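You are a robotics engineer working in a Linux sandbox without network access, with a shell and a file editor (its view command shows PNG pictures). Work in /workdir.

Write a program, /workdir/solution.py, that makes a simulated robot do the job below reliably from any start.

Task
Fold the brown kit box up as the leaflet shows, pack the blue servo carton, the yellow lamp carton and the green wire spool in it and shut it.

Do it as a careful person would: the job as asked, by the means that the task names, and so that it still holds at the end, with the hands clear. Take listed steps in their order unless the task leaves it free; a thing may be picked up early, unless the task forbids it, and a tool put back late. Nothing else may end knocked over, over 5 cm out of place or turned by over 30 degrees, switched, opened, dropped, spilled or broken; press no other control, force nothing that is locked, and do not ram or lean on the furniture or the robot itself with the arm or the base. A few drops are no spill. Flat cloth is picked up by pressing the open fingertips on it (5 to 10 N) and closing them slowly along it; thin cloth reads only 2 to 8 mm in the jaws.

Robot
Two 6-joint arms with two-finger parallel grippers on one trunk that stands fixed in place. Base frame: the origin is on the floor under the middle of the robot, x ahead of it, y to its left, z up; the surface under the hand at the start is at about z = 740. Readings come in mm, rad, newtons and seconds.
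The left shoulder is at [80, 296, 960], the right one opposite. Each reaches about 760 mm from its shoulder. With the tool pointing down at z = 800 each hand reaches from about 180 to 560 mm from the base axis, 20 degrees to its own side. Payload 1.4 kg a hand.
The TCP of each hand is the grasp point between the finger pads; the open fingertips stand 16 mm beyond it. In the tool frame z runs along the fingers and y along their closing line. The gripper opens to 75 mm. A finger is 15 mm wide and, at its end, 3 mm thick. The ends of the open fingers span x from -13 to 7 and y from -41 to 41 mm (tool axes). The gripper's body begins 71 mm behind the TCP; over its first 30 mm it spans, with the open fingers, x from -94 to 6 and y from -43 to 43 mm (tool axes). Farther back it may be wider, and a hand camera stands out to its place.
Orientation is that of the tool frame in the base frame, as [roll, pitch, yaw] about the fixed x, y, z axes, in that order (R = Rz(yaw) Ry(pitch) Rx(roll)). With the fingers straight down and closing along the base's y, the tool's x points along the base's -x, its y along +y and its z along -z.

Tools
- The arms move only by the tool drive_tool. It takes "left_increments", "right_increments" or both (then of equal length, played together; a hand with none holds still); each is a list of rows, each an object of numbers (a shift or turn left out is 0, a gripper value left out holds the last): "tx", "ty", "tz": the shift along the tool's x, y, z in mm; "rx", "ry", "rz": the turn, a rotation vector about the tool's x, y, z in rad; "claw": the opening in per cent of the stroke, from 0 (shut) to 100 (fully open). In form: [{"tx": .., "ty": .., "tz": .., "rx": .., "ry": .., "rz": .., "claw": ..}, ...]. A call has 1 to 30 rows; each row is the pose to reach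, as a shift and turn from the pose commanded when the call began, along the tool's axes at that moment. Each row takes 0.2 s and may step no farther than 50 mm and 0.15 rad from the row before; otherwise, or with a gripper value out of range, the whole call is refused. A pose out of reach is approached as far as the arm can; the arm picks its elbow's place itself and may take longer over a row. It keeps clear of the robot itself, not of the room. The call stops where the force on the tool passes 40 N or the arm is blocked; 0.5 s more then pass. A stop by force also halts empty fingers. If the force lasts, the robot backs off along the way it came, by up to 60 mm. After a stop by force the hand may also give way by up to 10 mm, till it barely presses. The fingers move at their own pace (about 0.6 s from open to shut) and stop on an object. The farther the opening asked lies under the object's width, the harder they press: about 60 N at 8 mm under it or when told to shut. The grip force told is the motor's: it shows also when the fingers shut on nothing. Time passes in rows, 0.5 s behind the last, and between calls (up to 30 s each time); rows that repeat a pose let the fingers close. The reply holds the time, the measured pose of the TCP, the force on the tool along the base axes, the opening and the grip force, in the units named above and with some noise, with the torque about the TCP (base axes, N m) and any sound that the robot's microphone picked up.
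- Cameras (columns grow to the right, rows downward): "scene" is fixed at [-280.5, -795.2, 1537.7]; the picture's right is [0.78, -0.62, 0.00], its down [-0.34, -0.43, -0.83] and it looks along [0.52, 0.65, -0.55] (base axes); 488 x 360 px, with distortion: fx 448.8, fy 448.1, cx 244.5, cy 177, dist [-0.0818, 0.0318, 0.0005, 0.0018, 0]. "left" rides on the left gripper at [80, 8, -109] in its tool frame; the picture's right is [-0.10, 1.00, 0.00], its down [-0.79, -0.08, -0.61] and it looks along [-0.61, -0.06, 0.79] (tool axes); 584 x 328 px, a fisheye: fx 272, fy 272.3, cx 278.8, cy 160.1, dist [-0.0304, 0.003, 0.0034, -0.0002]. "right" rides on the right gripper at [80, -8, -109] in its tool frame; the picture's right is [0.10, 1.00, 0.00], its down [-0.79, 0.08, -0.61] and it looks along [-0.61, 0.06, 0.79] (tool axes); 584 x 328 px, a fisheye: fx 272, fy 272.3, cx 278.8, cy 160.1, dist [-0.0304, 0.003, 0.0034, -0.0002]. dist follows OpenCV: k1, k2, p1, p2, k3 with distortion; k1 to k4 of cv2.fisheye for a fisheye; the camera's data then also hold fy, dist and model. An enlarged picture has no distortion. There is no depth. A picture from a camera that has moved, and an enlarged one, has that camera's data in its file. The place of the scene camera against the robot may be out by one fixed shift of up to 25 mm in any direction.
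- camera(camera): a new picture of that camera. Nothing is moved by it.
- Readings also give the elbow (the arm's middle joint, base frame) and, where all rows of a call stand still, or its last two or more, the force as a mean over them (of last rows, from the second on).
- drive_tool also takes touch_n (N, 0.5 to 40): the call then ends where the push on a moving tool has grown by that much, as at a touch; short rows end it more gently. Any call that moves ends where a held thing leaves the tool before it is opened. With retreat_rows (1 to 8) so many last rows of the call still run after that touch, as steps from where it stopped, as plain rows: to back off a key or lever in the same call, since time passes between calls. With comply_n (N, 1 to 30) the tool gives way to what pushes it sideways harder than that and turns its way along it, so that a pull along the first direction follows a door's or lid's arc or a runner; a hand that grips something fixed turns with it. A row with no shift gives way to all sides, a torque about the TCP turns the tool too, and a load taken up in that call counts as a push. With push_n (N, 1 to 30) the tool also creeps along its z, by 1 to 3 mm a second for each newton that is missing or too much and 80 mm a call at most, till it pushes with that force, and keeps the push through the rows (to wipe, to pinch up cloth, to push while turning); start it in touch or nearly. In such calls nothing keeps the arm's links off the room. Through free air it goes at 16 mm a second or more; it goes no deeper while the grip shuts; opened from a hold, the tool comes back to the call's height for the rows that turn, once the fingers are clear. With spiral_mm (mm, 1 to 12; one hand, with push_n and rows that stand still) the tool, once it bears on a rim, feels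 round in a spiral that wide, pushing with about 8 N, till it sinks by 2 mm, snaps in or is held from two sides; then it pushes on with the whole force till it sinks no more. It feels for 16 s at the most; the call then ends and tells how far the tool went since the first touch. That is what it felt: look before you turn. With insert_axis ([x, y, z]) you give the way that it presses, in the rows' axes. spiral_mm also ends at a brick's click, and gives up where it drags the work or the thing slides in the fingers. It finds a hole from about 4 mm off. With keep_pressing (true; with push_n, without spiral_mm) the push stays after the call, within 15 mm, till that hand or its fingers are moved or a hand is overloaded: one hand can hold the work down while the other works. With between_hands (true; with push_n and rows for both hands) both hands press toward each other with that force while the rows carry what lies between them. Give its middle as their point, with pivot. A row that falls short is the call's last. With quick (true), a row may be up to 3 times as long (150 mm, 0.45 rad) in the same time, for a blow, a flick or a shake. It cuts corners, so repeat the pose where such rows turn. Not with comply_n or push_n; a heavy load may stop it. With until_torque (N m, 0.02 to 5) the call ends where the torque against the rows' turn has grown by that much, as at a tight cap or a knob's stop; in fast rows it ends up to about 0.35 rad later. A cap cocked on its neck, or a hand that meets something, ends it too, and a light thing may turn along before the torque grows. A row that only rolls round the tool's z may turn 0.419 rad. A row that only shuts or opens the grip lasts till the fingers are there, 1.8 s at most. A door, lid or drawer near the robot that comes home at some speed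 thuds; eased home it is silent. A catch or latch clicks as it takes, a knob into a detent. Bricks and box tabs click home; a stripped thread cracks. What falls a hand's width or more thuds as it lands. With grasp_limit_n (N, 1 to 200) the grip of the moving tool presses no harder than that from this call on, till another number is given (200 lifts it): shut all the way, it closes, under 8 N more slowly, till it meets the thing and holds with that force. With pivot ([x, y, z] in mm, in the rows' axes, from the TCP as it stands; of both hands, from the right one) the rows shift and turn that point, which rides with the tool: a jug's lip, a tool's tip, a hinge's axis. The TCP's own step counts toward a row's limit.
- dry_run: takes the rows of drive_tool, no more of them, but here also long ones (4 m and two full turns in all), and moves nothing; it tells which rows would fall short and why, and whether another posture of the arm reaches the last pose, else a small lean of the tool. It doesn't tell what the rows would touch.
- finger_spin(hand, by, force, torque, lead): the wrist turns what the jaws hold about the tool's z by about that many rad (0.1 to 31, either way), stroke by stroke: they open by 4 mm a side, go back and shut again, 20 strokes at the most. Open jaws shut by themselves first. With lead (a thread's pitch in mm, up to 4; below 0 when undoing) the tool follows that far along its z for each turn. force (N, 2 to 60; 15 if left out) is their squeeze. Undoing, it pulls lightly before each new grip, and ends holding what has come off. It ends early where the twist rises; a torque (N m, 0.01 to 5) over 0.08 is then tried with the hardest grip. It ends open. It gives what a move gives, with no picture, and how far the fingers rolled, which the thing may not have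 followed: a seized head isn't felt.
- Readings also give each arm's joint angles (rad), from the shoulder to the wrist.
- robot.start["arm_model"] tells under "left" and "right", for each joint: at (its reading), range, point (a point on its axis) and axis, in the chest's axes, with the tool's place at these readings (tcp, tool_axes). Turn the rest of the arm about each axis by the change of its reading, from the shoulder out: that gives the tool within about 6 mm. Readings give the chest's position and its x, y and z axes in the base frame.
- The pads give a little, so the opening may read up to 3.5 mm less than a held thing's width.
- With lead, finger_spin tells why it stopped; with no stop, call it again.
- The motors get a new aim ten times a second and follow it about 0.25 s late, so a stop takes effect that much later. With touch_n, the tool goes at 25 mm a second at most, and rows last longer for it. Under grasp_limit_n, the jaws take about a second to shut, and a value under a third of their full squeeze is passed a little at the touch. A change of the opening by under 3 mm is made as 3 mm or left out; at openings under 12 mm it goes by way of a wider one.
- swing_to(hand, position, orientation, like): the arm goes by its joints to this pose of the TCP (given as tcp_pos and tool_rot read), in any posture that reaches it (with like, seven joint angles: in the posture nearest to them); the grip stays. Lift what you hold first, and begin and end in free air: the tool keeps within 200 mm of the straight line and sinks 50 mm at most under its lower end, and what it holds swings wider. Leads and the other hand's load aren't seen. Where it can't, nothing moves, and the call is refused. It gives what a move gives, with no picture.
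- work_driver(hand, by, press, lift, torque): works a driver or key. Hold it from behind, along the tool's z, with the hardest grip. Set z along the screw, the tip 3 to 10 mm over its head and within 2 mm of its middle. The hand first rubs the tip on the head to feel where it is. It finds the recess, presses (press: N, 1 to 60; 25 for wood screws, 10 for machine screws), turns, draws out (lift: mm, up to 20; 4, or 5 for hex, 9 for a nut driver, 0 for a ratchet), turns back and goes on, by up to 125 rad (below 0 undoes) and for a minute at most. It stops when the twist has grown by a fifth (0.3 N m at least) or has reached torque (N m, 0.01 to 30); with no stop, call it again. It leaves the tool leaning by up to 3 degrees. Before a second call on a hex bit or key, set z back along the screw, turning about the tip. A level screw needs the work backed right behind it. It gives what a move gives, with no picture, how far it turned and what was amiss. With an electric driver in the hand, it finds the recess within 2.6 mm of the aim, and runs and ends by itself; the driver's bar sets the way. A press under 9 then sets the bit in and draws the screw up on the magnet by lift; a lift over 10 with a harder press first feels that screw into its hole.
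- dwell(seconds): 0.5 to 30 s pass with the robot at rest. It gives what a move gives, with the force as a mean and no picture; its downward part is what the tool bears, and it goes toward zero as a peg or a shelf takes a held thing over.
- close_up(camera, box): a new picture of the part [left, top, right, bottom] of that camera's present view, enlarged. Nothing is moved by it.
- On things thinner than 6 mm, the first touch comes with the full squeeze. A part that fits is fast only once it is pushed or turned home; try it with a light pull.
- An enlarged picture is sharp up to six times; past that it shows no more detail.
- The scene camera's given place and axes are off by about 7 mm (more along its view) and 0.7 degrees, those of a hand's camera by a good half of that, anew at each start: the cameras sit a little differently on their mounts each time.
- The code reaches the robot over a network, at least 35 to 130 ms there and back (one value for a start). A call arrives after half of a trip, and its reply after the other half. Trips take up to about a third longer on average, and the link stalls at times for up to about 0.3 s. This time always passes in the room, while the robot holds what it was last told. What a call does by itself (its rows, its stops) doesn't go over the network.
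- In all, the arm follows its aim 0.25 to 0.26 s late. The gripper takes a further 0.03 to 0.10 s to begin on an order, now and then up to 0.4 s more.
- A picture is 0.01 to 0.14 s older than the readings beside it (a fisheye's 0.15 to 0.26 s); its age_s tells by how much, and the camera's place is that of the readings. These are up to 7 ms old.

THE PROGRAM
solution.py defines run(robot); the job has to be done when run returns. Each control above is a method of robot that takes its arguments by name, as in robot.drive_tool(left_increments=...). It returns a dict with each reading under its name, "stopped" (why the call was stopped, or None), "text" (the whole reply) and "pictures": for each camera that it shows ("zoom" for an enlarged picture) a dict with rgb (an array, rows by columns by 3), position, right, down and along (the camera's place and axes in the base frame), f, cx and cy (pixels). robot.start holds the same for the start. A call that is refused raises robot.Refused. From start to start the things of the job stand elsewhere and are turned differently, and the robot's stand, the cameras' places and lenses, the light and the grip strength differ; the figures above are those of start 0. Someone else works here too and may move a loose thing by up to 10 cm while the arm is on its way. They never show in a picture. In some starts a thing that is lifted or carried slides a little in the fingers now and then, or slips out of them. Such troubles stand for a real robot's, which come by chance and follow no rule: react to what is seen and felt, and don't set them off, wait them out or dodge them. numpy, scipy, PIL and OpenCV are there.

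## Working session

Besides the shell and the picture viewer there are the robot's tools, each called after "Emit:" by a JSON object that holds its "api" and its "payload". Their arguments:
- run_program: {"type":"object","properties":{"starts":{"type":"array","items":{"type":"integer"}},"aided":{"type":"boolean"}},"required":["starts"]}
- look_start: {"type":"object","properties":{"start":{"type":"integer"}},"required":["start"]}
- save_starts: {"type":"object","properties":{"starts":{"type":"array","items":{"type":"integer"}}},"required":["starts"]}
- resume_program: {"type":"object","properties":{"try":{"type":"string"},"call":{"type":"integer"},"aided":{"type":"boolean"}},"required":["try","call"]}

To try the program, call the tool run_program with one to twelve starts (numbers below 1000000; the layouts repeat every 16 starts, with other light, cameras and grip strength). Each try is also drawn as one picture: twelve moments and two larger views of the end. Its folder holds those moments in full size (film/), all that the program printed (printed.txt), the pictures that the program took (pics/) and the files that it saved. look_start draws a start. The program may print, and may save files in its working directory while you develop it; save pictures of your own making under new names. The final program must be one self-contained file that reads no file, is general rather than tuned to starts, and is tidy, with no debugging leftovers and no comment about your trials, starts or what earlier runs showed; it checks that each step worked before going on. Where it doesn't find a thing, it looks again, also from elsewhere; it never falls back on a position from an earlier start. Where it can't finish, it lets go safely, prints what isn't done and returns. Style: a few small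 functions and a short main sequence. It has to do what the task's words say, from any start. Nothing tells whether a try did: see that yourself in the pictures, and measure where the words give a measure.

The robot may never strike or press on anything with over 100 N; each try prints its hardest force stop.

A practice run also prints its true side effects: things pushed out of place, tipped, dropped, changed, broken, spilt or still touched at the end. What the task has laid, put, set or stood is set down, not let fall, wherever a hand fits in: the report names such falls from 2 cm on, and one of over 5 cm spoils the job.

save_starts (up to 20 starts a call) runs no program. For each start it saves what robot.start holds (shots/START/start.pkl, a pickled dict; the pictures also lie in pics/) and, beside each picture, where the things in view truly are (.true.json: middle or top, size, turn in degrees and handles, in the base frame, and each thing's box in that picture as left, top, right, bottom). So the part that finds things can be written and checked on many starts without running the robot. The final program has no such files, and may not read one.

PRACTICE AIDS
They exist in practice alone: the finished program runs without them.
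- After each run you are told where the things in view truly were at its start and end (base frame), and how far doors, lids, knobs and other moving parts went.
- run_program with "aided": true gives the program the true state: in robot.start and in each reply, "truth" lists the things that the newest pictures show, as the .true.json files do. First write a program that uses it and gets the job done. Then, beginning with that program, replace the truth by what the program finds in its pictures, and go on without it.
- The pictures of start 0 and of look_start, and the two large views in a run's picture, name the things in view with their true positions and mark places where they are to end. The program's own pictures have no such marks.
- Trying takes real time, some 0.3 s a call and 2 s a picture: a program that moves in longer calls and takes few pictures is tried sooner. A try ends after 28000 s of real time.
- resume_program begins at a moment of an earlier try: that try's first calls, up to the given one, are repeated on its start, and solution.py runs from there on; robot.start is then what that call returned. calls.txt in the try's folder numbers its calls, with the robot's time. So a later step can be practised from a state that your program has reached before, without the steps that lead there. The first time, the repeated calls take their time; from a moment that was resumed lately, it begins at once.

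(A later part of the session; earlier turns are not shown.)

```bash
cd /workdir/dev; cat p1_geom.py p3_box.py
```

```text
import cv2
import numpy as np
from numpy.linalg import inv, norm
from scipy.ndimage import map_coordinates
from scipy.spatial.transform import Rotation

TABLE_Z = 740.0
ROBOT_BLOCKS = (((-200, -445, 805), (162, 445, 885)), ((10, 250, 885), (115, 350, 1000)), ((10, -350, 885), (115, -250, 1000)))
X, Y, Z = np.eye(3)


# ---------------------------------------------------------------- rigid frames

def frame(position=(0, 0, 0), rotation=np.eye(3)):
    """One pose, or an array of poses."""
    T = np.zeros(np.broadcast_shapes(np.shape(position)[:-1], np.shape(rotation)[:-2]) + (4, 4))
    T[..., :3, :3], T[..., :3, 3], T[..., 3, 3] = rotation, position, 1
    return T


def rot(axis, degrees):
    angle = np.radians(degrees)[..., None, None]
    K = np.cross(np.eye(3), unit(axis)[..., None, :])
    return np.eye(3) + np.sin(angle) * K + (1 - np.cos(angle)) * K @ K


def unit(v):
    return np.asarray(v, float) / (norm(v, axis=-1, keepdims=True) + 1e-12)


def exp6(v):
    return frame(v[:3], Rotation.from_rotvec(v[3:6]).as_matrix())


def log6(T):
    return np.r_[T[:3, 3], Rotation.from_matrix(T[:3, :3]).as_rotvec()]


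def apply(T, points):
    return np.asarray(points, float) @ T[:3, :3].T + T[:3, 3]


def grid(*values):
    """All combinations, as one array for each list of values."""
    return [a.ravel() for a in np.meshgrid(*values, indexing="ij")]


def block_distance(points, low, high):
    outside = points - np.clip(points, low, high)
    return np.sqrt(np.einsum("...k,...k", outside, outside))


def turn_about(point, axis, degrees):
    R = rot(axis, degrees)
    return frame(point - R @ point, R)


# ---------------------------------------------------------------- kinematics

class Chain:
    """Forward and inverse kinematics of one arm, from the robot's own arm model."""

    JOINTS = [0, 1, 3, 4, 5, 6]
    FINGER_BALLS = 8
    MASSES = (0.0, 1.5, 1.0, 0.5, 0.4, 0.7)

    def __init__(self, start, side):
        model = start["arm_model"][side]
        chest = frame(start["chest position"], np.transpose(start["chest axes"]))
        self.at = np.array(model["at"])[self.JOINTS]
        self.low, self.high = np.array(model["range"])[self.JOINTS].T
        self.points = apply(chest, model["point"])[self.JOINTS]
        self.axes = unit(model["axis"])[self.JOINTS] @ chest[:3, :3].T
        self.tool = chest @ frame(model["tcp"], Rotation.from_matrix(np.transpose(model["tool_axes"])).as_matrix())
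        self.sign = np.sign(self.axes[0, 2])
        tool, p, _ = self.joints(np.array([0, 0, 0, 0, np.pi / 2, 0]))
        self.base = p[0, :2]
        self.shoulder = np.array([p[1, 0] - p[0, 0], p[1, 2]])
        self.upper, self.lower, self.link = norm(p[2] - p[1]), norm(p[3] - p[2]), p[4, 2] - p[3, 2]
        self.bend = np.arctan2(p[3, 0] - p[2, 0], p[3, 2] - p[2, 2])
        self.wrist = apply(inv(tool), p[3] + self.link * Z)

    def joints(self, q):
        """Tool pose, and a point on each joint's axis with the axis' direction, for joint angles (..., 6)."""
        turns = rot(self.axes, np.degrees(q - self.at))
        T = frame(self.points - (turns @ self.points[..., None])[..., 0], turns)
        for k in range(1, 6):
            T[..., k, :, :] = T[..., k - 1, :, :] @ T[..., k, :, :]
        points, axes = ((T[..., :3, :3] @ v[..., None])[..., 0] for v in (self.points, self.axes))
        return T[..., 5, :, :] @ self.tool, points + T[..., :3, 3], axes

    def pose(self, q):
        return self.joints(q)[0]

    def sweep(self, start, end):
        """Tool poses from one set of joint angles to another, a row apart."""
        rate = [self.jacobian(start + k * (end - start)) @ (end - start) for k in (0, 0.5, 1)]
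        count = int(max(max(norm(v[:3]) / 40, norm(v[3:]) / 0.118) for v in rate)) + 1
        return self.pose(np.linspace(start, end, count + 1)[1:])

    def jacobian(self, q):
        T, points, axes = self.joints(q)
        return np.c_[np.cross(axes, T[:3, 3] - points), axes].T

    def gravity(self, q):
        """Rough torque of the links' weight on each joint, in N m."""
        T, points, axes = self.joints(q)
        ends = np.vstack([points[1:], apply(T, (-44, 0, -60))])
        moments = np.cross((points + ends)[None] / 2 - points[:, None], -Z) * np.array(self.MASSES)[:, None]
        return 0.0098 * np.triu(np.einsum("jmk,jk->jm", moments, axes)).sum(1)

    def solve(self, T):
        """Joint angles for tool poses (..., 4, 4) and the room left to the nearest limit, in rad."""
        w = T[..., :3, :3] @ self.wrist + T[..., :3, 3]
        heading = np.arctan2(w[..., 1] - self.base[1], w[..., 0] - self.base[0])
        c, s = np.cos(heading), np.sin(heading)
        x, z = (np.stack([c * T[..., 0, k] + s * T[..., 1, k], c * T[..., 1, k] - s * T[..., 0, k], T[..., 2, k]], -1)
                for k in (0, 2))
        pitch = np.arctan2(z[..., 0], z[..., 2]) % (2 * np.pi)
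        x0 = np.stack([np.cos(pitch), 0 * pitch, -np.sin(pitch)], -1)
        roll = np.arctan2((x * np.cross(z, x0)).sum(-1), (x * x0).sum(-1))
        r = norm(w[..., :2] - self.base, axis=-1) - self.shoulder[0] - self.link * np.sin(pitch)
        h = w[..., 2] - self.shoulder[1] - self.link * np.cos(pitch)
        cosine = (r * r + h * h - self.upper ** 2 - self.lower ** 2) / (2 * self.upper * self.lower)
        knee = np.arccos(np.clip(cosine, -1, 1))
        lift = np.arctan2(r, h) - np.arctan2(self.lower * np.sin(knee), self.upper + self.lower * np.cos(knee))
        elbow = knee - self.bend
        q = np.stack([self.sign * heading, lift, elbow, pitch - lift - elbow,
                      np.pi / 2 - self.sign * np.arcsin(np.clip(z[..., 1], -1, 1)), self.sign * roll], -1)
        room = np.minimum(q - self.low, self.high - q).min(-1)
        return q, np.minimum(room, np.where(cosine < 1, (knee - 0.25) / 2, 0.875 - cosine))

    def balls(self, T, opening):
        """Balls (x, y, z, radius) that cover the hand, the wrist and the forearm at tool poses (..., 4, 4)."""
        half = opening / 2
        finger = np.array([(-1, half + 1.5, 11, 6), (-6, half + 3, -3, 11), (-8, half + 6, -25, 15), (-28, half + 7, -33, 13)])
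        body = [*[(x, y, -57, 17) for x in (-9, -33, -57, -80) for y in (-half - 14, half + 14)],
                *[(x, y, -78, 20) for x in (-12, -44, -76) for y in (-26, 26)], (-80, 0, -102, 18),
                *[(-44, 0, z, 32) for z in (-105, -140, -175)],
                *[(x, 0, -124, 13) for x in (5, 30, 55)], (90, -8 * self.sign, -122, 22)]
        hand = np.vstack([finger, finger * (1, -1, 1, 1), body])
        centres = hand[:, :3] @ np.swapaxes(T[..., :3, :3], -1, -2) + T[..., None, :3, 3]
        q = self.solve(T)[0]
        heading, lift, pitch = self.sign * q[..., :1], q[..., 1:2], q[..., 1:4].sum(-1, keepdims=True)
        out = np.cos(heading) * X + np.sin(heading) * Y
        link, across = np.sin(pitch) * out + np.cos(pitch) * Z, np.sin(pitch) * Z - np.cos(pitch) * out
        wrist = T[..., :3, :3] @ self.wrist + T[..., :3, 3]
        knuckle = wrist - self.link * link
        elbow = (np.r_[self.base, self.shoulder[1]] + (self.shoulder[0] + self.upper * np.sin(lift)) * out
                 + self.upper * np.cos(lift) * Z)
        arm = [wrist + 66 * across, knuckle + 25 * link + 40 * across, *[knuckle + k * (elbow - knuckle) for k in np.arange(0, 1.1, 0.2)]]
        centres = np.concatenate([centres, np.stack(arm, -2)], -2)
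        radii = np.r_[hand[:, 3], 40, 35, [45] * 6]
        return np.concatenate([centres, np.broadcast_to(radii[:, None], centres.shape[:-1] + (1,))], -1)


def gap(a, b):
    """Least distance between two sets of balls."""
    p, q = a[..., :3], np.swapaxes(b[..., :3], -1, -2)
    squares = (p * p).sum(-1, keepdims=True) + (q * q).sum(-2, keepdims=True) - 2 * p @ q
    return (np.sqrt(abs(squares)) - a[..., :, None, 3] - b[..., None, :, 3]).min((-1, -2))


# ---------------------------------------------------------------- the box

CARD = 3.0


def strip(*half):
    """A panel that is symmetric about the blank's long axis, from its right half."""
    return [*half, *[(-x, y) for x, y in half[::-1]]]


# Name: parent, a point on the crease, the way from the crease into the flat panel, outline. The box frame lies
# under the middle of the base, with x toward the right side and y toward the lid.
PANELS = {
    "base": (None, (0, 0), (1, 0), strip((91.5, -81.5), (91.5, 81.5))),
    "front wall": ("base", (0, -81.5), (0, -1), strip((92.2, -129.5), (92.2, -81.5))),
    "wall top": ("front wall", (0, -129.5), (0, -1), strip((88.6, -136.4), (89, -129.5))),
    "inner wall": ("wall top", (0, -136.4), (0, -1),
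                   strip((33, -182.1), (35, -185.2), (65, -185.2), (67, -182.1), (85.9, -182.1), (88.6, -136.4))),
    "back wall": ("base", (0, 81.5), (0, 1), strip((91.4, 81.5), (91.4, 130))),
    "lid": ("back wall", (0, 130), (0, 1), strip((87.4, 130), (87.4, 282.8))),
    "lid flap": ("lid", (0, 282.8), (0, 1), strip((82, 282.8), (70.4, 322.7))),
}
for word, s in (("right", 1), ("left", -1)):
    for name, parent, crease, way, outline in (
            ("side", "base", (91.5, 0), (1, 0), [(91.5, -78.4), (139.5, -78.4), (139.5, 78.4), (91.5, 78.4)]),
            ("front ear", word + " side", (116, -78.4), (0, -1),
             [(95.1, -137.8), (127.6, -137.8), (137.6, -117.7), (137.6, -78.4), (95.1, -78.4)]),
            ("back ear", word + " side", (116, 78.4), (0, 1),
             [(94.8, 78.4), (137.5, 78.4), (137.5, 114.1), (127.4, 134.2), (94.8, 134.2)]),
            ("lid wing", "lid", (87.4, 220), (1, 0), [(87.4, 136.1), (95.3, 138.5), (103.7, 144.2), (112.4, 154.4), (120.4, 167.4),
                                                      (126.8, 180.8), (126.8, 260.8), (87.4, 276.2)])):
        PANELS[f"{word} {name}"] = (parent, (s * crease[0], crease[1]), (s * way[0], way[1]), [(s * x, y) for x, y in outline[::s]])


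def crease_frame(name):
    """A panel's frame in the flat blank: x from its crease into it, y along the crease, z out of its inner face."""
    _, point, way, _ = PANELS[name]
    return frame((*point, CARD / 2), np.c_[(*way, 0), np.cross(Z, (*way, 0)), Z])


JOINTS = {name: (inv(crease_frame(parent)) if parent else np.eye(4)) @ crease_frame(name) for name, (parent, *_) in PANELS.items()}
OUTLINES = {name: apply(inv(crease_frame(name)), [(x, y, CARD / 2) for x, y in PANELS[name][3]]) for name in PANELS}
BOUNDS = {name: (points.min(0) - CARD / 2 * Z, points.max(0) + CARD / 2 * Z) for name, points in OUTLINES.items()}


class Box:
    """Where the box stands and how far each crease is folded, in degrees."""

    def __init__(self, pose, angles=None):
        self.pose, self.angles = pose, {**dict.fromkeys(PANELS, 0.0), **(angles or {})}

    def folded(self, angles):
        return Box(self.pose, {**self.angles, **angles})

    def frame(self, name, angle=None):
        """A panel's frame in the base frame; with an angle, as if its own crease were folded that far."""
        parent = PANELS[name][0]
        return (self.frame(parent) if parent else self.pose) @ JOINTS[name] @ frame(rotation=rot(-Y, self.angles[name] if angle is None else angle))

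    def distances(self, points):
        """From points (..., 3) to each panel."""
        T, (low, high) = inv([self.frame(name) for name in PANELS]), np.swapaxes(list(BOUNDS.values()), 0, 1)
        local = (points @ T[:, :3, :3].reshape(-1, 3).T).reshape(*points.shape[:-1], len(T), 3) + T[:, :3, 3]
        return block_distance(local, low, high)
```

```bash
cd /workdir/dev; cat p4_hand.py
```

```text
# ---------------------------------------------------------------- the hands

class Trouble(Exception):
    """A step did not work and the job cannot go on."""


class Hand:
    """One arm. Poses are true poses in the base frame; the readings' errors are calibrated out."""

    STIFFNESS = np.array([80.0, 80.0, 80.0, 10.0, 10.0, 10.0])
    FLEX = np.array([0, 0.0005, 0.002, 0.008, 0.008, 0])
    FRICTION = np.array([0.003, 0.006, 0.004, 0.003, 0.003, 0.004])

    def __init__(self, rig, side):
        start = rig.robot.start
        self.rig, self.side, self.chain = rig, side, Chain(start, side)
        self.offsets, self.lead, self.load = np.zeros((3, 6))
        self.command = self.reading()
        self.goal, self.width = self.pose(), self.opening()
        self.mount = inv(self.reading()) @ camera_pose(start["pictures"][side])
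        self.home = self.pointing((250, -400 * self.chain.sign, 1000), 0, 0)

    @property
    def other(self):
        return self.rig.hands[self.side == "left"]

    def pointing(self, position, tilt, roll):
        """The pose in which the fingers point down and, by the tilt, away from the arm's base."""
        away = np.asarray(position)[..., :2] - self.chain.base
        heading = np.degrees(np.arctan2(away[..., 1], away[..., 0]))
        return frame(position, rot(Z, heading) @ rot(Y, 180 - tilt) @ rot(Z, roll))

    def reading(self):
        rotation = Rotation.from_euler("xyz", self.rig.reply[self.side + "_tool_rot"])
        return frame(self.rig.reply[self.side + "_tcp_pos"], rotation.as_matrix())

    def opening(self):
        return self.rig.reply[self.side + "_gripper_width"]

    def torque(self):
        """What the joints press with, from how far they trail their command."""
        lag = self.chain.solve(self.command)[0] - self.chain.solve(self.reading())[0]
        return self.STIFFNESS * (lag - np.clip(lag, -0.008, 0.008))

    def joint_error(self, q, torque=0):
        return self.offsets + self.FLEX * (self.chain.gravity(q) - torque)

    def pose(self, reading=None):
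        reading, torque = (self.reading(), self.torque()) if reading is None else (reading, 0)
        q = self.chain.solve(reading)[0]
        return self.chain.pose(q + self.joint_error(q, torque)) @ inv(self.chain.pose(q)) @ reading

    def command_for(self, pose):
        q = self.chain.solve(pose)[0]
        aim = q - self.joint_error(q - self.offsets, self.load) + self.lead + self.load / self.STIFFNESS
        return self.chain.pose(aim) @ inv(self.chain.pose(q)) @ pose

    def plan(self, pose, width=None, force=(0, 0, 0), point=(0, 0, TIP_Z), step=20.0):
        """Commands and openings that lead to a pose in which the tool's point presses with a force.

        Each joint is led by what its friction holds it back, and by what it yields under the force."""
        width = self.width if width is None else width
        q, end = self.chain.solve(self.goal)[0], self.chain.solve(pose)[0]
        load = self.chain.jacobian(end).T @ np.r_[force, np.cross(pose[:3, :3] @ point, force)] / 1000
        d, give = log6(inv(self.goal) @ pose), self.chain.jacobian(end) @ ((load - self.load) / self.STIFFNESS)
        count = int(max((norm(d[:3]) + norm(give[:3])) / step, (norm(d[3:]) + norm(give[3:])) / min(0.125, step * 0.008),
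                        abs(width - self.width) / 40)) + 1
        start, rows = (self.goal, self.load, self.width), []
        for k in np.arange(1, count + 1) / count:
            self.goal = start[0] @ exp6(d * k)
            self.load, self.width = start[1] + k * (load - start[1]), start[2] + k * (width - start[2])
            last, q = q, self.chain.solve(self.goal)[0]
            self.lead = np.clip(self.lead + 2 * (q - last), -self.FRICTION, self.FRICTION)
            rows.append((self.command_for(self.goal), self.width))
        return rows

    def increments(self, rows):
        steps = [[*log6(inv(self.command) @ command), np.clip(width / 0.75, 0, 100)] for command, width in rows]
        self.command = rows[-1][0]
        return {self.side + "_increments": [dict(zip(("tx", "ty", "tz", "rx", "ry", "rz", "claw"), map(float, s))) for s in steps]}

    def drive(self, rows, grip=200, others=()):
        """Play the rows, along with those of the other hand; False where the robot stopped them."""
        count = max(len(rows), len(others))
        jobs = [(hand, own + own[-1:] * (count - len(own))) for hand, own in ((self, rows), (self.other, others)) if own]
        for k in range(0, count, 30):
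            call = {key: value for hand, own in jobs for key, value in hand.increments(own[k:k + 30]).items()}
            self.rig.reply = self.rig.robot.drive_tool(**call, grasp_limit_n=grip)
            if self.rig.reply["stopped"]:
                for hand, _ in jobs:
                    hand.command, hand.load = hand.reading(), np.zeros(6)
                    hand.goal = hand.pose()
                return False
        return True

    def shortfall(self, point):
        """The force that would take the tool's point the rest of the way to its goal."""
        J = self.chain.jacobian(self.chain.solve(self.goal)[0])
        J = J[:3] + np.cross(J[3:].T, self.goal[:3, :3] @ point).T
        return np.linalg.solve(J / self.STIFFNESS @ J.T / 1000, apply(self.goal, point) - apply(self.pose(), point))

    def move(self, *poses, grip=200, **how):
        return self.drive([row for pose in poses for row in self.plan(pose, **how)], grip)

    def swing(self, pose):
        """Go through free air by the joints; this also makes the commanded pose known."""
        self.goal, (self.lead, self.load) = pose, np.zeros((2, 6))
        self.command = self.command_for(pose)
        self.rig.reply = self.rig.robot.swing_to(hand=self.side, position=self.command[:3, 3].tolist(),
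                                                 orientation=Rotation.from_matrix(self.command[:3, :3]).as_euler("xyz").tolist())

    def clearance(self, poses, width, box, touched=()):
        """Least distance to the robot's shelf, the table and the box; the fingers may touch the named things."""
        balls = self.chain.balls(poses, width)
        points = balls[..., :3]
        near = np.concatenate([box.distances(points), points[..., 2:] - TABLE_Z,
                               np.stack([block_distance(points, *block) for block in ROBOT_BLOCKS], -1)], -1)
        near[..., :Chain.FINGER_BALLS, [[*PANELS, "table"].index(name) for name in touched]] = np.inf
        return (near.min(-1) - balls[..., 3]).min(-1)

    def shortlist(self, paths, width, boxes, touched, cost):
        """The paths (n, k, 4, 4) that this arm can follow, best first, and their ease: 1 is easy, 0 is at a limit."""
        q, room = self.chain.solve(paths)
        ease = np.minimum(np.minimum(room / 0.3, (2.75 - q[..., 2]) / 0.6).min(-1), 1)
        ease[abs(np.diff(q, axis=1)).max((1, 2)) > 2] = 0
        order = np.argsort(cost - ease + self.rig.random.uniform(0, 0.1, len(ease)))
        order, found = order[ease[order] > 0], np.zeros(0, int)
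        while len(order) and len(found) < 150:
            some, order = order[:200], order[200:]
            for k, box in enumerate(boxes):
                ease[some] = np.minimum(ease[some], self.clearance(paths[some, k], width, box, touched) / 8)
                some = some[ease[some] > 0]
            found = np.r_[found, some]
        found = found[np.argsort((cost - ease)[found])]
        return found, ease[found]

    def route(self, pose, width):
        """Poses along a way by the joints that keeps clear of everything; two bends in it are tried here and there."""
        start, end = self.chain.solve(self.goal)[0], self.chain.solve(pose)[0]
        avoid, random = self.other.chain.balls(self.other.goal, self.other.width), self.rig.random
        bends, best = np.linspace(start, end, 5)[[1, 3]], (np.inf, None)
        for trial in range(300):
            tried = bends + (trial > 0) * random.normal(0, random.choice((0.05, 0.15, 0.35)), (2, 6)) * random.permutation((trial % 2, 1))[:, None]
            stops = [start, *np.clip(tried, self.chain.low + 0.08, self.chain.high - 0.08), end]
            T = np.concatenate([[self.goal], *map(self.chain.sweep, stops, stops[1:])])
            free = np.minimum(self.clearance(T, width, self.rig.box), gap(self.chain.balls(T, width), avoid) - 10)
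            steps = np.arange(len(T))
            lack = np.minimum(25, np.minimum(free[0] + 2 * steps, free[-1] + 2 * steps[::-1]) - 4) - free
            if lack.clip(0).sum() + len(T) / 2 < best[0]:
                bends, best = tried, (lack.clip(0).sum() + len(T) / 2, lack.max(), [*T[1:-1], pose])
            if best[1] <= 0:
                break
        if best[1] > 15:
            raise Trouble(f"no free way for the {self.side} hand")
        return best[2]

    def travel(self, pose, width=None):
        for step in (44, 20, 10):
            width = self.width if width is None else width
            if self.move(*self.route(pose, width), width=width, step=step):
                return
        raise Trouble(f"the {self.side} arm is blocked")

    def park(self):
        if norm(log6(inv(self.goal) @ self.home)) > 1:
            self.travel(self.home)

    def picture(self):
        self.rig.reply = self.rig.robot.dwell(seconds=0.5)
        return self.rig.robot.camera(camera=self.side)["pictures"][self.side]


class Rig:
    """The robot, its last readings and what is known of the box."""

    def __init__(self, robot):
        self.robot, self.reply, self.box = robot, robot.start, None
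        self.random = np.random.default_rng(0)
        self.hands = [Hand(self, "left"), Hand(self, "right")]

    def choose(self, paths, width, boxes, touched, cost):
        """The hand and the number of the path that suit best."""
        options = [(ease - cost[n], hand, n) for hand in self.hands
                   for n, ease in zip(*hand.shortlist(paths, width, boxes, touched, cost))]
        if not options:
            raise Trouble("the work is out of reach")
        return max(options, key=lambda option: option[0])[1:]
```

```bash
cd /workdir/dev; cat p6_fold.py x_common.py x11.py mk.sh call.sh
```

```text
# ---------------------------------------------------------------- folding

DOWN = rot(Y, 180)
TIP = np.array([-1.0, 0.0, TIP_Z])
SPRING_BACK = 60.0
HOLD_N = 18.0
BASE_SPOTS = np.transpose(grid((-45, 0, 45), (-38, 0, 38)))


def crease_torque(name, angle, rest):
    """What a crease resists with at an angle, in N mm."""
    return 0.025 * np.ptp(OUTLINES[name][:, 1]) * np.clip(np.minimum(angle - rest, angle / 2 + 3), 0, SPRING_BACK)


def finger_points():
    """Points on the shut fingers' edges, in the tool frame."""
    z = np.arange(TIP_Z, -45, -1.5)
    x, y = np.interp(z, *FINGER_SLOPE) + 1.8 * (z > 15), 0.95 + np.interp(z, *FINGER_THICKNESS)
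    return np.vstack([np.c_[a + 0 * z, s * b, z] for a, b in ((FINGER_EDGE_X, y), (x, y / 2 + 1.5)) for s in (1, -1)])


def touching(box, name, spot, way, turns):
    """Poses with these turns in which the shut fingers, their tip led along a way through a spot, first touch a panel."""
    panel, points = box.frame(name), (finger_points() - TIP) @ np.swapaxes(turns, -1, -2)
    tip = spot - 45 * way - np.multiply.outer(points[..., 2].min(-1) * (abs(way[2]) < 0.1), Z)
    local, pace = apply(inv(panel), tip[..., None, :] + points), way @ panel[:3, :3] + 1e-9
    a, b = ((bound - local) / pace for bound in BOUNDS[name])
    enter, leave = np.minimum(a, b).max(-1), np.maximum(a, b).min(-1)
    run = np.where(enter < leave, enter, 45).min(-1)
    return frame(tip + np.multiply.outer(run, way), turns) @ frame(-TIP)


def leanings(tilts):
    """Turns of the tool in which the fingers lean from straight down in all directions."""
    tilt, heading, roll = grid(tilts, np.arange(0, 360, 30), np.arange(0, 360, 30))
    keep = (tilt > 0) | (heading == 0)
    return (rot(rot(Z, heading) @ X, tilt) @ rot(Z, roll) @ DOWN)[keep]


def team(rig, paths, width, boxes, touched, cost, spots):
    """Choose a hand and a path for the work, and where the other hand holds the card down meanwhile."""
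    turns = leanings((0, 14, 27, 40))
    spot, turn = rig.random.integers(0, (len(spots), len(turns)), (1500, 2)).T
    holds = frame(np.c_[spots, np.full(len(spots), CARD + 2)][spot], turns[turn]) @ frame(-TIP)
    holds = np.stack([rig.box.pose @ frame(height * Z) @ holds for height in (70, 0, 0)], 1)
    lying = [name for name in PANELS if rig.box.frame(name)[2, 2] > 0.99] + ["table"]
    price, options = rig.random.uniform(0, 0.4, len(holds)), []
    for hand in rig.hands:
        works, ease = hand.shortlist(paths, width, boxes, touched, cost)
        helps, steady = hand.other.shortlist(holds, 0, [boxes[0], boxes[0], boxes[-1]], lying, price) if len(works) else ([], [])
        for n, own in zip(works[:60:4] if len(helps) else (), ease[::4]):
            apart = gap(hand.chain.balls(paths[n], width)[:, None], hand.other.chain.balls(holds[helps, 1], 0)).min(0) / 35
            merit = np.minimum(np.minimum(steady, apart), own)
            k = np.argmax(np.where(merit > 0, merit - holds[helps, 1, 2, 2] / 2, -9))
            options += [(merit[k] - cost[n], hand, n, holds[helps[k], 1])] * int(merit[k] > 0)
    if not options:
        raise Trouble("the work is out of reach of two hands")
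    return max(options, key=lambda option: option[0])[1:]


def take_places(hand, start, width, hold):
    """The other hand holds the card down, this one goes over its start and looks."""
    helper = hand.other
    if gap(hand.chain.balls(hand.goal, hand.width), helper.chain.balls(np.array([frame(70 * Z) @ hold, hold]), 0)).min() < 40:
        hand.park()
    helper.travel(frame(70 * Z) @ hold, 0)
    helper.drive(helper.plan(frame(6 * Z) @ hold) + helper.plan(frame(-2 * Z) @ hold, step=8)
                 + helper.plan(helper.goal, force=-HOLD_N * Z, point=TIP))
    hand.travel(start, width)
    observe(hand)


def bend(hand, poses, forces, widths):
    """Follow the poses against the card's spring, while the other hand holds against the push. Gives the poses reached."""
    helper, extra = hand.other, np.zeros(3)
    anchor = apply(helper.pose(), TIP)
    for k, (pose, force, width) in enumerate(zip(poses, forces, widths)):
        pose = frame((apply(helper.pose(), TIP) - anchor) * (1, 1, 0)) @ pose
        push = force + extra
        rows = hand.plan(pose, width, push, TIP, step=12)
        if not hand.drive(rows, others=helper.plan(helper.goal, force=-push * (0.7, 0.7, 0) - HOLD_N * Z, point=TIP)):
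            return k
        lag = apply(hand.goal, TIP) - apply(hand.pose(), TIP)
        trace(hand, f'{force @ rig_axes(hand)} {extra @ rig_axes(hand)} lag{lag @ rig_axes(hand)} {(apply(helper.pose(), TIP) - anchor) @ rig_axes(hand)}')
        if lag @ unit(force) < -15:
            return k
        extra = extra + 0.5 * hand.shortfall(TIP) * (force[2] > -2 or k > 2)
        extra *= min(1, 3 / (norm(extra) + 1e-9))
    return len(poses)


def push(rig, stages, turns, cost, touched, spots, keep=0, wait=0):
    """Push a panel through stages (box, poses for each turn, force) while the other hand holds the card down.

    The hand comes down at the first stage, and leaves upward after going back to the stage numbered keep."""
    boxes, poses, forces = zip(*stages)
    paths = np.stack([frame(55 * Z) @ poses[0], *poses], 1)
    hand, n, hold = team(rig, paths, 0, [boxes[0], *boxes], [*touched, "base", "table"], cost, spots)
    planned = rig.box.pose
    take_places(hand, paths[n, 0], 0, hold)
    path = rig.box.pose @ inv(planned) @ paths[n]
    hand.move(path[0], frame(8 * Z) @ path[1])
    reached = bend(hand, path[1:], forces, [0] * len(forces))
    if wait and reached == len(forces):
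        rig.reply = rig.robot.dwell(seconds=wait)
    back = [hand.pose(), *path[1:][keep:reached][-2::-1]]
    hand.drive([row for pose in (*back, frame(60 * Z) @ back[-1]) for row in hand.plan(pose)],
               others=hand.other.plan(hand.other.goal, force=-HOLD_N * Z, point=TIP))
    hand.other.move(hand.other.goal, frame(70 * Z) @ hand.other.goal)
    observe(hand)
    print(touched[0], hand.side, (inv(rig.box.pose) @ path[1])[:3, [0, 2]].T.round(2).tolist(), 'hold', apply(inv(rig.box.pose) @ hold, TIP), '->', show(rig.box))


def lean_of(turns):
    return np.arccos(-turns[:, 2, 2].clip(-1, 1))


def sweep_flap(rig, name, peak, spots):
    """Raise a flap off the table by its edge, and push it on to the peak angle."""
    box, rest, length = rig.box, rig.box.angles[name], BOUNDS[name][1][0]
    inward, along = -box.frame(name, 0)[:3, 0], 0
    edge = lambda angle: apply(box.frame(name, angle), (length, along, -CARD / 2))
    depth = min(edge(rest)[2] - TABLE_Z, 16)
    lean, ramp, roll = grid(np.arange(-32, 33, 8), (-4, 2, 8, 14) if rest < 8 else np.arange(-16, 31, 6), (90, 270) if rest < 25 else np.arange(0, 360, 30))
    turns = box.frame(name, 0)[:3, :3] @ rot(X, lean) @ rot(Y, ramp) @ rot(Z, roll) @ DOWN
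    first = touching(box, name, edge(rest) - depth * Z, inward, turns)
    floor = -2.5 * Z * (depth < 16)
    stages = [(box, frame(-9 * inward) @ first, floor), (box, first, floor + 7 * inward * (rest < 40))]
    for angle in np.linspace(rest, peak, int((peak - rest) / 17) + 2)[1:]:
        state, (radial, _, normal) = box.folded({name: angle}), box.frame(name, angle)[:3, :3].T
        lever = length - np.interp(angle, (55, 90), (depth, 12))
        if angle <= 55 and rest < 8:
            poses = frame(edge(angle) - edge(rest)) @ first
        elif angle < 90:
            poses = touching(state, name, edge(angle) - (length - lever) * Z, inward, turns)
        else:
            poses = touching(state, name, apply(state.frame(name), (lever, along, 0)), normal, turns)
        grip = 7 if rest < 8 else np.interp(angle, (25, 80), (6, 0))
        stages.append((state, poses, normal * crease_torque(name, angle, rest) / (length if angle < 90 else lever) - grip * radial))
    if peak > 135:
        stages.append((state, poses, unit(normal - Z) * 15))
    cost = abs(lean) / 80 + np.maximum(50 - rest - ramp, 0) / 60 + abs(ramp) / 150
    push(rig, stages, turns, cost, [name, PANELS[name][0]], spots, keep=np.argmax([state.angles[name] > peak - 80 for state, *_ in stages]) if peak > 90 else 99, wait=3 * (peak > 135))


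def sweep_ear(rig, name, peak):
    box, rest = rig.box, rig.box.angles[name]
    turns, stages = box.pose[:3, :3] @ leanings((0, 10, 20, 30)), []
    for angle in (rest - 20, *np.linspace(rest + 15, peak, int((peak - rest) / 25) + 1), peak):
        panel = box.frame(name, angle)
        poses = touching(box.folded({name: angle}), name, apply(panel, (36, 0, 0)) - 3 * Z, panel[:3, 2], turns)
        stages.append((box.folded({name: max(angle, rest)}), poses, panel[:3, 2] * crease_torque(name, angle, rest) / 36))
    push(rig, stages, turns, lean_of(turns) / 2, [name, PANELS[name][0]], BASE_SPOTS, keep=np.argmax([state.angles[name] > 55 for state, *_ in stages]))


def fold_up(rig, name, least, spots):
    """Fold a flap so far that it springs back to upright."""
    for _ in range(6):
        if rig.box.angles[name] >= least:
            return
        if "ear" in name:
            sweep_ear(rig, name, 90 + SPRING_BACK)
        else:
            sweep_flap(rig, name, 50 if rig.box.angles[name] < 8 else 85 + SPRING_BACK, spots)
    raise Trouble(f"the {name} does not stay folded")

import pickle, time, os
np.set_printoptions(precision=1,suppress=True,linewidth=200)
LOG=[]; TRUE={}
def truth(rig):
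    r=rig.reply
    for t in r.get('truth',[]):
        n=t['name'][14:] or 'base'
        if t['name'].startswith('brown kit box') and n in PANELS:
            if 'moves' in t: TRUE[n]=t['now']
            if n=='base': TRUE['pose']=frame([t['centre'][0],t['centre'][1],740],rot(Z,t['yaw']))
    b=Box(TRUE['pose'],{k:v for k,v in TRUE.items() if k!='pose'})
    pts=[(apply(inv(b.pose)@b.frame(n),(BOUNDS[n][0]+BOUNDS[n][1])/2),t['centre']) for t in r.get('truth',[]) for n in [t['name'][14:]] if t['name'].startswith('brown kit box') and n in ('lid','lid flap','inner wall','front wall','back wall') and 'centre' in t]
    num=den=0
    for p,c in pts:
        d=apply(inv(b.pose),c); num+=p[0]*d[1]-p[1]*d[0]; den+=p[:2]@p[:2]
    b.pose=b.pose@frame(rotation=rot(Z,np.degrees(num/(den+100**2))))
    return b
SHORT={''.join(w[0] for w in k.split()):k for k in PANELS}
def show(b): return {s:round(float(b.angles[k])) for s,k in SHORT.items() if abs(b.angles[k])>1.5}
def rig_axes(h): return h.rig.box.pose[:3,:3]
def trace(h,tag):
    r=h.rig.reply
    if 'truth' in r: print('  ',tag,f"w{h.opening():.0f}"*(h.opening()>1),(r['stopped'] or '')[:30],' '.join(f'{k}{v}' for k,v in show(truth(h.rig)).items() if abs(v-h.rig.box.angles[SHORT[k]])>1.5))
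def true_observe(hand):
    rig=hand.rig; pic=hand.picture(); t=truth(rig); old=rig.box
    rig.box=Box(rig.shift@t.pose,t.angles)
    LOG.append(dict(side=hand.side,pic=pic,pose=hand.pose(),mount=hand.mount,true=(rig.box.pose,rig.box.angles),prior=(old.pose,old.angles),balls=[h.chain.balls(h.pose(),h.opening()) for h in rig.hands]))
if 'observe' not in globals(): observe=true_observe
def save_state(rig,name='state.pkl'):
    pickle.dump(([{k:v for k,v in h.__dict__.items() if k not in('rig','chain')} for h in rig.hands],(rig.box.pose,rig.box.angles),[h.chain.__dict__ for h in rig.hands],{k:v for k,v in rig.__dict__.items() if k not in('robot','hands','box','reply')},TRUE),open(name,'wb'))
def mark(rig,tag):
    rig.reply=rig.robot.dwell(seconds=.55); save_state(rig,tag+'.pkl'); print('MARK',tag,round(rig.reply['clock'],1))
def load_state(robot,path):
    ds,B,cs,*rest=pickle.load(open('/workdir/runs/'+path,'rb')); rig=Rig.__new__(Rig); rig.robot=robot; rig.hands=[]; rig.random=np.random.default_rng(0)
    rig.reply=robot.dwell(seconds=.5)
    for d,c in zip(ds,cs):
        h=Hand.__new__(Hand); h.load=np.zeros(6); h.width=75.; h.__dict__.update(d); h.rig=rig; h.chain=Chain.__new__(Chain); h.chain.__dict__.update(c); rig.hands.append(h)
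        h.__dict__.pop('reply',None); h.home=h.pointing((250,-400*h.chain.sign,1000),0,0)
    if rest: rig.__dict__.update(rest[0]); TRUE.update(rest[1]); rig.box=Box(*B)
    else: rig.box=Box(B); rig.shift=B@inv(truth(rig).pose)
    RIG[:]=[rig]; return rig
RIG=[]
def run(robot):
    try: main(robot)
    except Trouble as e: print('TROUBLE',e)
    finally:
        pickle.dump(LOG,open('log.pkl','wb'))
        if RIG: mark(RIG[0],'end')
def main(robot):
    rig=load_state(robot,'010_start2/state.pkl')
    fold_up(rig,'right side',78,BASE_SPOTS); mark(rig,'side1')
    fold_up(rig,'left side',78,BASE_SPOTS); mark(rig,'side2')
    sweep_ear(rig,'right front ear',150); mark(rig,'ear1')
#!/bin/sh
cd /workdir/dev; cat p1_geom.py p2_cam.py p3_box.py p4_hand.py $(ls p5_*.py 2>/dev/null) p6_fold.py $(ls p7_*.py 2>/dev/null) > lib2.py; cat lib2.py x_common.py $1 > ../solution.py; python3 -m py_compile ../solution.py
#!/bin/sh
# call.sh RUN : call numbers of the marks
d=$(ls -d /workdir/runs/$1_*); grep MARK $d/printed.txt | while read a tag t; do echo $(basename $d) $tag $(awk -v t=$t '($2-t)^2<0.03{print $1}' $d/calls.txt | head -1); done
```

```bash
cd /workdir/dev; cat p2_cam.py p3_tmp.py; cat old_x_common.py
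```

```text
# ---------------------------------------------------------------- pictures

def camera_pose(picture):
    axes = np.transpose([picture["right"], picture["down"], picture["along"]])
    return frame(picture["position"], Rotation.from_matrix(axes).as_matrix())


def project(picture, points):
    """Pixels of points given in the camera's frame."""
    x, y, z = np.moveaxis(points, -1, 0)
    model, k = picture.get("model"), picture.get("dist")
    if model == "fisheye":
        r = np.hypot(x, y) + 1e-9
        t = np.arctan2(r, z)
        scale = np.where(t < 1.5, t * np.polyval([*k[::-1], 1], t * t), 50.0) / r
        a, b = x * scale, y * scale
    else:
        a, b = x / np.maximum(z, 1e-3), y / np.maximum(z, 1e-3)
        if model == "radial":
            r2 = np.minimum(a * a + b * b, 1.0)
            g = 1 + r2 * (k[0] + r2 * (k[1] + r2 * k[4]))
            a, b = (a * g + 2 * k[2] * a * b + k[3] * (r2 + 2 * a * a),
                    b * g + k[2] * (r2 + 2 * b * b) + 2 * k[3] * a * b)
    return np.stack([picture["f"] * a + picture["cx"], picture.get("fy", picture["f"]) * b + picture["cy"]], -1)


def sample(image, pixels):
    return map_coordinates(image, [pixels[..., 1], pixels[..., 0]], order=1, mode="nearest")


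def inside_picture(picture, pixels, margin=2):
    height, width = picture["rgb"].shape[:2]
    return ((pixels >= margin) & (pixels <= (width - 1 - margin, height - 1 - margin))).all(-1)


def edge_normals(picture, points, along, outward):
    """Pixels of edge points (camera's frame) and the edges' outward normals in the picture."""
    pixels = project(picture, points)
    tangent = unit(project(picture, points + 0.3 * along) - pixels)
    normal = tangent[:, ::-1] * (-1, 1)
    side = ((project(picture, points + 0.3 * outward) - pixels) * normal).sum(1)
    return pixels, normal * np.where(side < 0, -1, 1)[:, None]


def steepest_fall(image, pixels, normal, reach):
    """Where the image falls most steeply along each normal, and by how much."""
    steps = np.arange(-reach - 1.5, reach + 1.51, 0.5)
    line = pixels[:, None] + steps[:, None] * normal[:, None]
    across = normal[:, None, ::-1] * (-1, 1)
    profile = sum(sample(image, line + k * across) for k in (-1, 0, 1)) / 3
    fall = profile[:, :-4] - profile[:, 4:]
    best = np.argmax(fall[:, 1:-1], 1) + 1
    a, b, c = (fall[np.arange(len(best)), best + k] for k in (-1, 0, 1))
    shift = steps[best + 2] + 0.5 * np.clip(0.5 * (a - c) / np.minimum(a - 2 * b + c, -1e-6), -1, 1)
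    return pixels + shift[:, None] * normal, b


def robust_fit(residual, x, spread, scale, rounds=4):
    """Gauss-Newton with outliers weighed down; x is counted in units of its spread, with a prior at zero."""
    for _ in range(rounds):
        r = residual(x * spread)
        J = np.transpose([(residual((x + 0.01 * e) * spread) - r) / 0.01 for e in np.eye(len(x))])
        w = 1 / (scale * (1 + (r / scale) ** 2)) ** 2
        H = J.T @ (w[:, None] * J) + np.eye(len(x))
        x = x - np.linalg.solve(H, J.T @ (w * r) + x)
    return x, H


# ---------------------------------------------------------------- the fingers in their own camera

TIP_Z, FINGER_EDGE_X = 16.0, 6.2
FINGER_SLOPE = ((-35, -25, -15, -5, 5, 14), (-45.0, -37.85, -31.35, -24.95, -18.2, -9.8))
FINGER_THICKNESS = ((-45, -32, -20, -9, -2, 5, 14), (20.3, 14.9, 9.8, 6.0, 4.9, 3.65, 2.05))


def finger_outline(opening):
    """Points of both fingers' silhouettes in the tool frame, with the directions along and out of them."""
    half, rows = opening / 2 + 0.95, []
    for z in np.arange(13, -35, -1.5):
        x, next_x = np.interp([z, z - 1], *FINGER_SLOPE)
        rows.append([(x, half, z), (next_x - x, 0, -1), -Y])
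    for z in np.arange(13, -45, -1.5):
        y, next_y = np.interp([z, z - 1], *FINGER_THICKNESS)
        rows.append([(FINGER_EDGE_X, half + y, z), (0, next_y - y, -1), Y])
    rows += [[(FINGER_EDGE_X - 0.4, half + y, TIP_Z - 0.4), Y, X + Z] for y in (1.0, 1.2, 1.4, 1.6)]
    return np.swapaxes(np.vstack([rows, np.array(rows) * (1, -1, 1)]), 0, 1)


def fit_mount(picture, mount, opening):
    """The hand camera's pose in the tool frame, from the fingers' outline; and the share of it that fits."""
    points, along, outward = finger_outline(opening)
    dark = -picture["rgb"].mean(-1)
    zoom = picture["f"] / 272
    spread, x = np.array([4, 4, 4, 0.006, 0.006, 0.006]), np.zeros(6)
    for reach in zoom * np.array([20, 13, 8, 5, 3, 2, 1.5]):
        T = inv(mount @ exp6(x * spread))
        pixels, normal = edge_normals(picture, apply(T, points), along @ T[:3, :3].T, outward @ T[:3, :3].T)
        edges, fall = steepest_fall(dark, pixels, normal, reach)
        seen = (fall > 8) & inside_picture(picture, edges)

        def residual(v):
            return ((project(picture, apply(inv(mount @ exp6(v)), points)) - edges) * normal).sum(1)[seen]

        x, _ = robust_fit(residual, x, spread, max(0.4 * zoom, reach / 5))
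    return mount @ exp6(x * spread), np.sum(abs(residual(x * spread)) < 0.6 * zoom) / len(points)

HALF=np.array([(0,322.7),(70.4,322.7),(82,283),(87.4,283),(87.4,276.2),(126.8,260.8),(126.8,180.8),(120.4,167.4),(112.4,154.4),(103.7,144.2),(95.3,138.5),(87.4,136.1),(87.4,130.3),(91.4,130.3),(91.4,78.5),(94.8,78.5),(94.8,134.2),(127.4,134.2),(137.5,114.1),(137.5,78.5),(139.5,78.5),(139.5,-78.5),(137.6,-78.5),(137.6,-117.7),(127.6,-137.8),(95.1,-137.8),(95.1,-78.5),(92.2,-78.5),(92.2,-129.5),(89,-129.5),(85.9,-182.1),(67,-182.1),(65,-185.2),(35,-185.2),(33,-182.1),(0,-182.1)])
SLOT=np.array([(32,-72.2),(32,-76.5),(68.5,-76.5),(68.5,-72.2),(32,-72.2)])
def flat_samples(step=4):
    P=[];N=[]
    for line in (HALF,SLOT):
        for a,b in zip(line[:-1],line[1:]):
            L=np.linalg.norm(b-a); d=(b-a)/L; n=np.array([-d[1],d[0]])
            if L>=6:
                for t in np.linspace(2.5,L-2.5,max(1,int(L/step))):
                    q=a+d*t
                    for s in (1,-1):
                        P.append([s*q[0],q[1],3]); N.append([s*n[0],n[1],0])
    return np.array(P),np.array(N)
def brownness(rgb):
    f=rgb.astype('f4'); lum=f.mean(-1)
    k=min(np.percentile((f[...,0]/(f[...,2]+1))[lum>=np.percentile(lum,60)],5),1.25)
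    return f[...,0]-k*f[...,2], lum
def fit_flat(p,Tc,rngs=(30,20,12,8,5,3,2,2)):
    P,N=flat_samples(); A=np.cross(N,Z); F,L=brownness(p['rgb']); zoom=p['f']/272
    spread=np.array([15,15,15,.05,.05,.05]); x=np.zeros(6)
    for rng in zoom*np.array(rngs):
        T=inv(Tc@exp6(x*spread))
        px,n=edge_normals(p,apply(T,P),A@T[:3,:3].T,N@T[:3,:3].T)
        e,fall=steepest_fall(F,px,n,rng)
        ok=(fall>8)&inside_picture(p,px)&inside_picture(p,e)&(sample(L,e+5*n)>.6*sample(L,e-3*n))
        res=lambda v: ((project(p,apply(inv(Tc@exp6(v)),P))-e)*n).sum(1)[ok]
        x,H=robust_fit(res,x,spread,max(.4*zoom,rng/6))
    r=res(x*spread)
    return Tc@exp6(x*spread),(ok.sum(),(abs(r)<.8*zoom).sum())

import pickle, time
np.set_printoptions(precision=1,suppress=True,linewidth=200)
LOG=[]
def truth_box(r):
    b=[t for t in r['truth'] if t['name']=='brown kit box'][0]
    return frame([b['centre'][0],b['centre'][1],740],rot(Z,b['yaw']))
def angles(r):
    return {t['name'][14:]:t['now'] for t in r.get('truth',[]) if 'moves' in t and abs(t['now'])>0.5}
def tool(z,x):
    z=unit(z); x=unit(x-np.dot(x,z)*z); return np.c_[x,np.cross(z,x),z]
def radial_pose(h,p,tilt,roll):
    a=unit(np.r_[p[:2]-h.chain.base,0]); z=np.sin(np.radians(tilt))*a-np.cos(np.radians(tilt))*Z
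    return frame(p,tool(z,-a)@rot(Z,roll))
def park(h):
    s=-h.chain.sign
    h.swing(radial_pose(h,np.array([300,s*330,980.]),0,0))
def cal_views(h,B,n=6):
    rng=np.random.default_rng(1); P=apply(B,flat_samples()[0]); pic=h.robot.start['pictures'][h.side]; C=[]
    for k in range(600):
        p=apply(B,rng.uniform((-60,-120,90),(160,200,200)))
        T=radial_pose(h,p,rng.uniform(-15,45),0); T[:3,:3]=rot(rng.normal(size=3),rng.uniform(0,30))@T[:3,:3]@rot(Z,rng.uniform(-100,100))
        q,room=h.chain.solve(T)
        if room<.15 or (T@h.mount)[2,3]<TABLE_Z+120: continue
        u=project(pic,apply(inv(T@h.mount),P)); vis=(abs(u[:,0]-280)<250)&(u[:,1]>5)&(u[:,1]<200)
        if vis.mean()>.5 and u[vis].std(0).min()>45: C.append((T,np.diag([1,1,1,300,300,300])@h.chain.jacobian(q),q))
    H=np.eye(6)*1e3; out=[]
    for k in range(n):
        i=int(np.argmax([min([norm(q-o) for _,o in out]+[9])+(1/(1+norm(q-[.6,.8,1.2,.9,1.57,.3])) if not out else 0) for T,J,q in C]))
        out.append((C[i][0],C[i][2]))
    out.sort(key=lambda e:e[1][5]); print('views',len(C))
    return [T for T,q in out]
def calibrate(hands,B):
    from scipy.optimize import least_squares
    obs=[]
    for h in hands:
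        for o in hands:
            if o is not h: park(o)
        first=True
        for T in cal_views(h,B):
            h.swing(T); pic=h.look()
            if first:
                z=h.robot.close_up(camera=h.side,box=[170,90,380,300])['pictures']['zoom']
                m0=h.mount; h.mount,share=fit_mount(z,h.mount,h.opening()); first=False
                print('mount',h.side,log6(inv(m0)@h.mount),share,log6(inv(m0)@fit_mount(pic,m0,h.opening())[0])); LOG.append(('finger',h.side,h.reply,z))
            Tc,info=fit_flat(pic,inv(B)@h.pose()@h.mount)
            LOG.append(('cal',h.side,h.reply,pic))
            if info[1]>110 and info[1]>.7*info[0]: obs.append((h,h.reading(),Tc@inv(h.mount)))
            else: print('bad fit',info)
    def res(x):
        for k,h in enumerate(hands): h.offsets=x[6*k:6*k+6]
        Bx=B@exp6(np.r_[x[12:14],0,0,0,x[14]])
        return np.r_[np.concatenate([log6(inv(h.pose(r))@Bx@T)*[1,1,1,300,300,300] for h,r,T in obs]),x[:12]/0.03,x[12:14]/30]
    s=least_squares(res,np.zeros(15),x_scale=[.01]*12+[1,1,.01]); res(s.x)
    print('offsets',np.degrees(s.x[:12]),'box',s.x[12:],'rms',s.fun[:-14].reshape(-1,6).std(0))
    for h in hands: h.goal=h.pose()
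    return B@exp6(np.r_[s.x[12:14],0,0,0,s.x[14]])
def save_state(hands,B,name='state.pkl'):
    pickle.dump(([{k:v for k,v in h.__dict__.items() if k not in('robot','chain')} for h in hands],B,[h.chain.__dict__ for h in hands]),open(name,'wb'))
def load_state(robot,path):
    ds,B,cs=pickle.load(open(path,'rb')); hands=[]
    for d,c in zip(ds,cs):
        h=Hand.__new__(Hand); h.load=np.zeros(6); h.width=75.; h.__dict__.update(d); h.robot=robot; h.chain=Chain.__new__(Chain); h.chain.__dict__.update(c); hands.append(h)
    return hands,B
def run(robot):
    try: main(robot)
    finally: pickle.dump(LOG,open('log.pkl','wb'))

def refit(h,B,rngs=(12,8,5,3,2,2)):
    pic=h.look(); Tc,info=fit_flat(pic,inv(B)@h.pose()@h.mount,rngs); Bn=h.pose()@h.mount@inv(Tc)
    LOG.append(('look',h.side,h.reply,pic,Bn))
    print('  refit',h.side,log6(inv(B)@Bn)*[1,1,1,57,57,57],[int(i) for i in info]); return Bn
def zoom_at(robot,cam,p,size,pic=None):
    pic=pic or robot.start['pictures'].get(cam)
    u=project(pic,apply(inv(camera_pose(pic)),p)); H,W=pic['rgb'].shape[:2]
    a=size/2; b=a*(H/W if cam=='scene' else 1); u=np.clip(u,[a,b],[W-a-1,H-b-1])
    return robot.close_up(camera=cam,box=[int(u[0]-a),int(u[1]-b),int(u[0]+a),int(u[1]+b)])
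def spectate(h,p,dist=230,elev=25,azs=None):
    """put the hand's camera so that it looks at p"""
    best=None
    for az in (azs or [0]):
        d=np.cos(np.radians(elev))*(rot(Z,az)@unit(np.r_[p[:2]-h.chain.base,0]))-np.sin(np.radians(elev))*Z
        for roll in (0,60,-60,90,-90):
            Rc=tool(d,np.cross(d,Z)*-1)@rot(Z,roll)@rot(X,-15)
            T=frame(p-dist*d,Rc)@inv(h.mount); room=h.chain.solve(T)[1]
            if room>.05 and T[2,3]>810 and (best is None): best=T
    h.swing(best); return h.look()
def tipinfo(h,B,pt):
    return apply(inv(B)@h.pose(),pt)
def at(B,p,Rt,tip):
    return B@frame(np.asarray(p,float)-Rt@np.asarray(tip,float),Rt)
def lean(d,deg):
    return np.sin(np.radians(deg))*unit(d)-np.cos(np.radians(deg))*Z
def resume(robot,path):
    hands,B=load_state(robot,path)
    robot.start['pictures']={**pickle.load(open(path.rsplit('/',1)[0]+'/start.pkl','rb'))['pictures']} if False else robot.start.get('pictures',{})
    return hands,B
def scene_pic(robot):
    robot.start['pictures']['scene']=robot.camera(camera='scene')['pictures']['scene']
def check(h,T,op,o):
    g=gap(h.chain.balls(T,op),o.chain.balls(o.goal,o.width)); room=h.chain.solve(T)[1]
    if g<5 or room<0.02: raise Trouble(f'gap {g} room {room}')
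    return T
def brief(h): 
    r=h.reply; return f"F{np.round(r[h.side+'_force']).astype(int)} w{h.opening():.0f} {(r['stopped'] or '')[:30]}"
```

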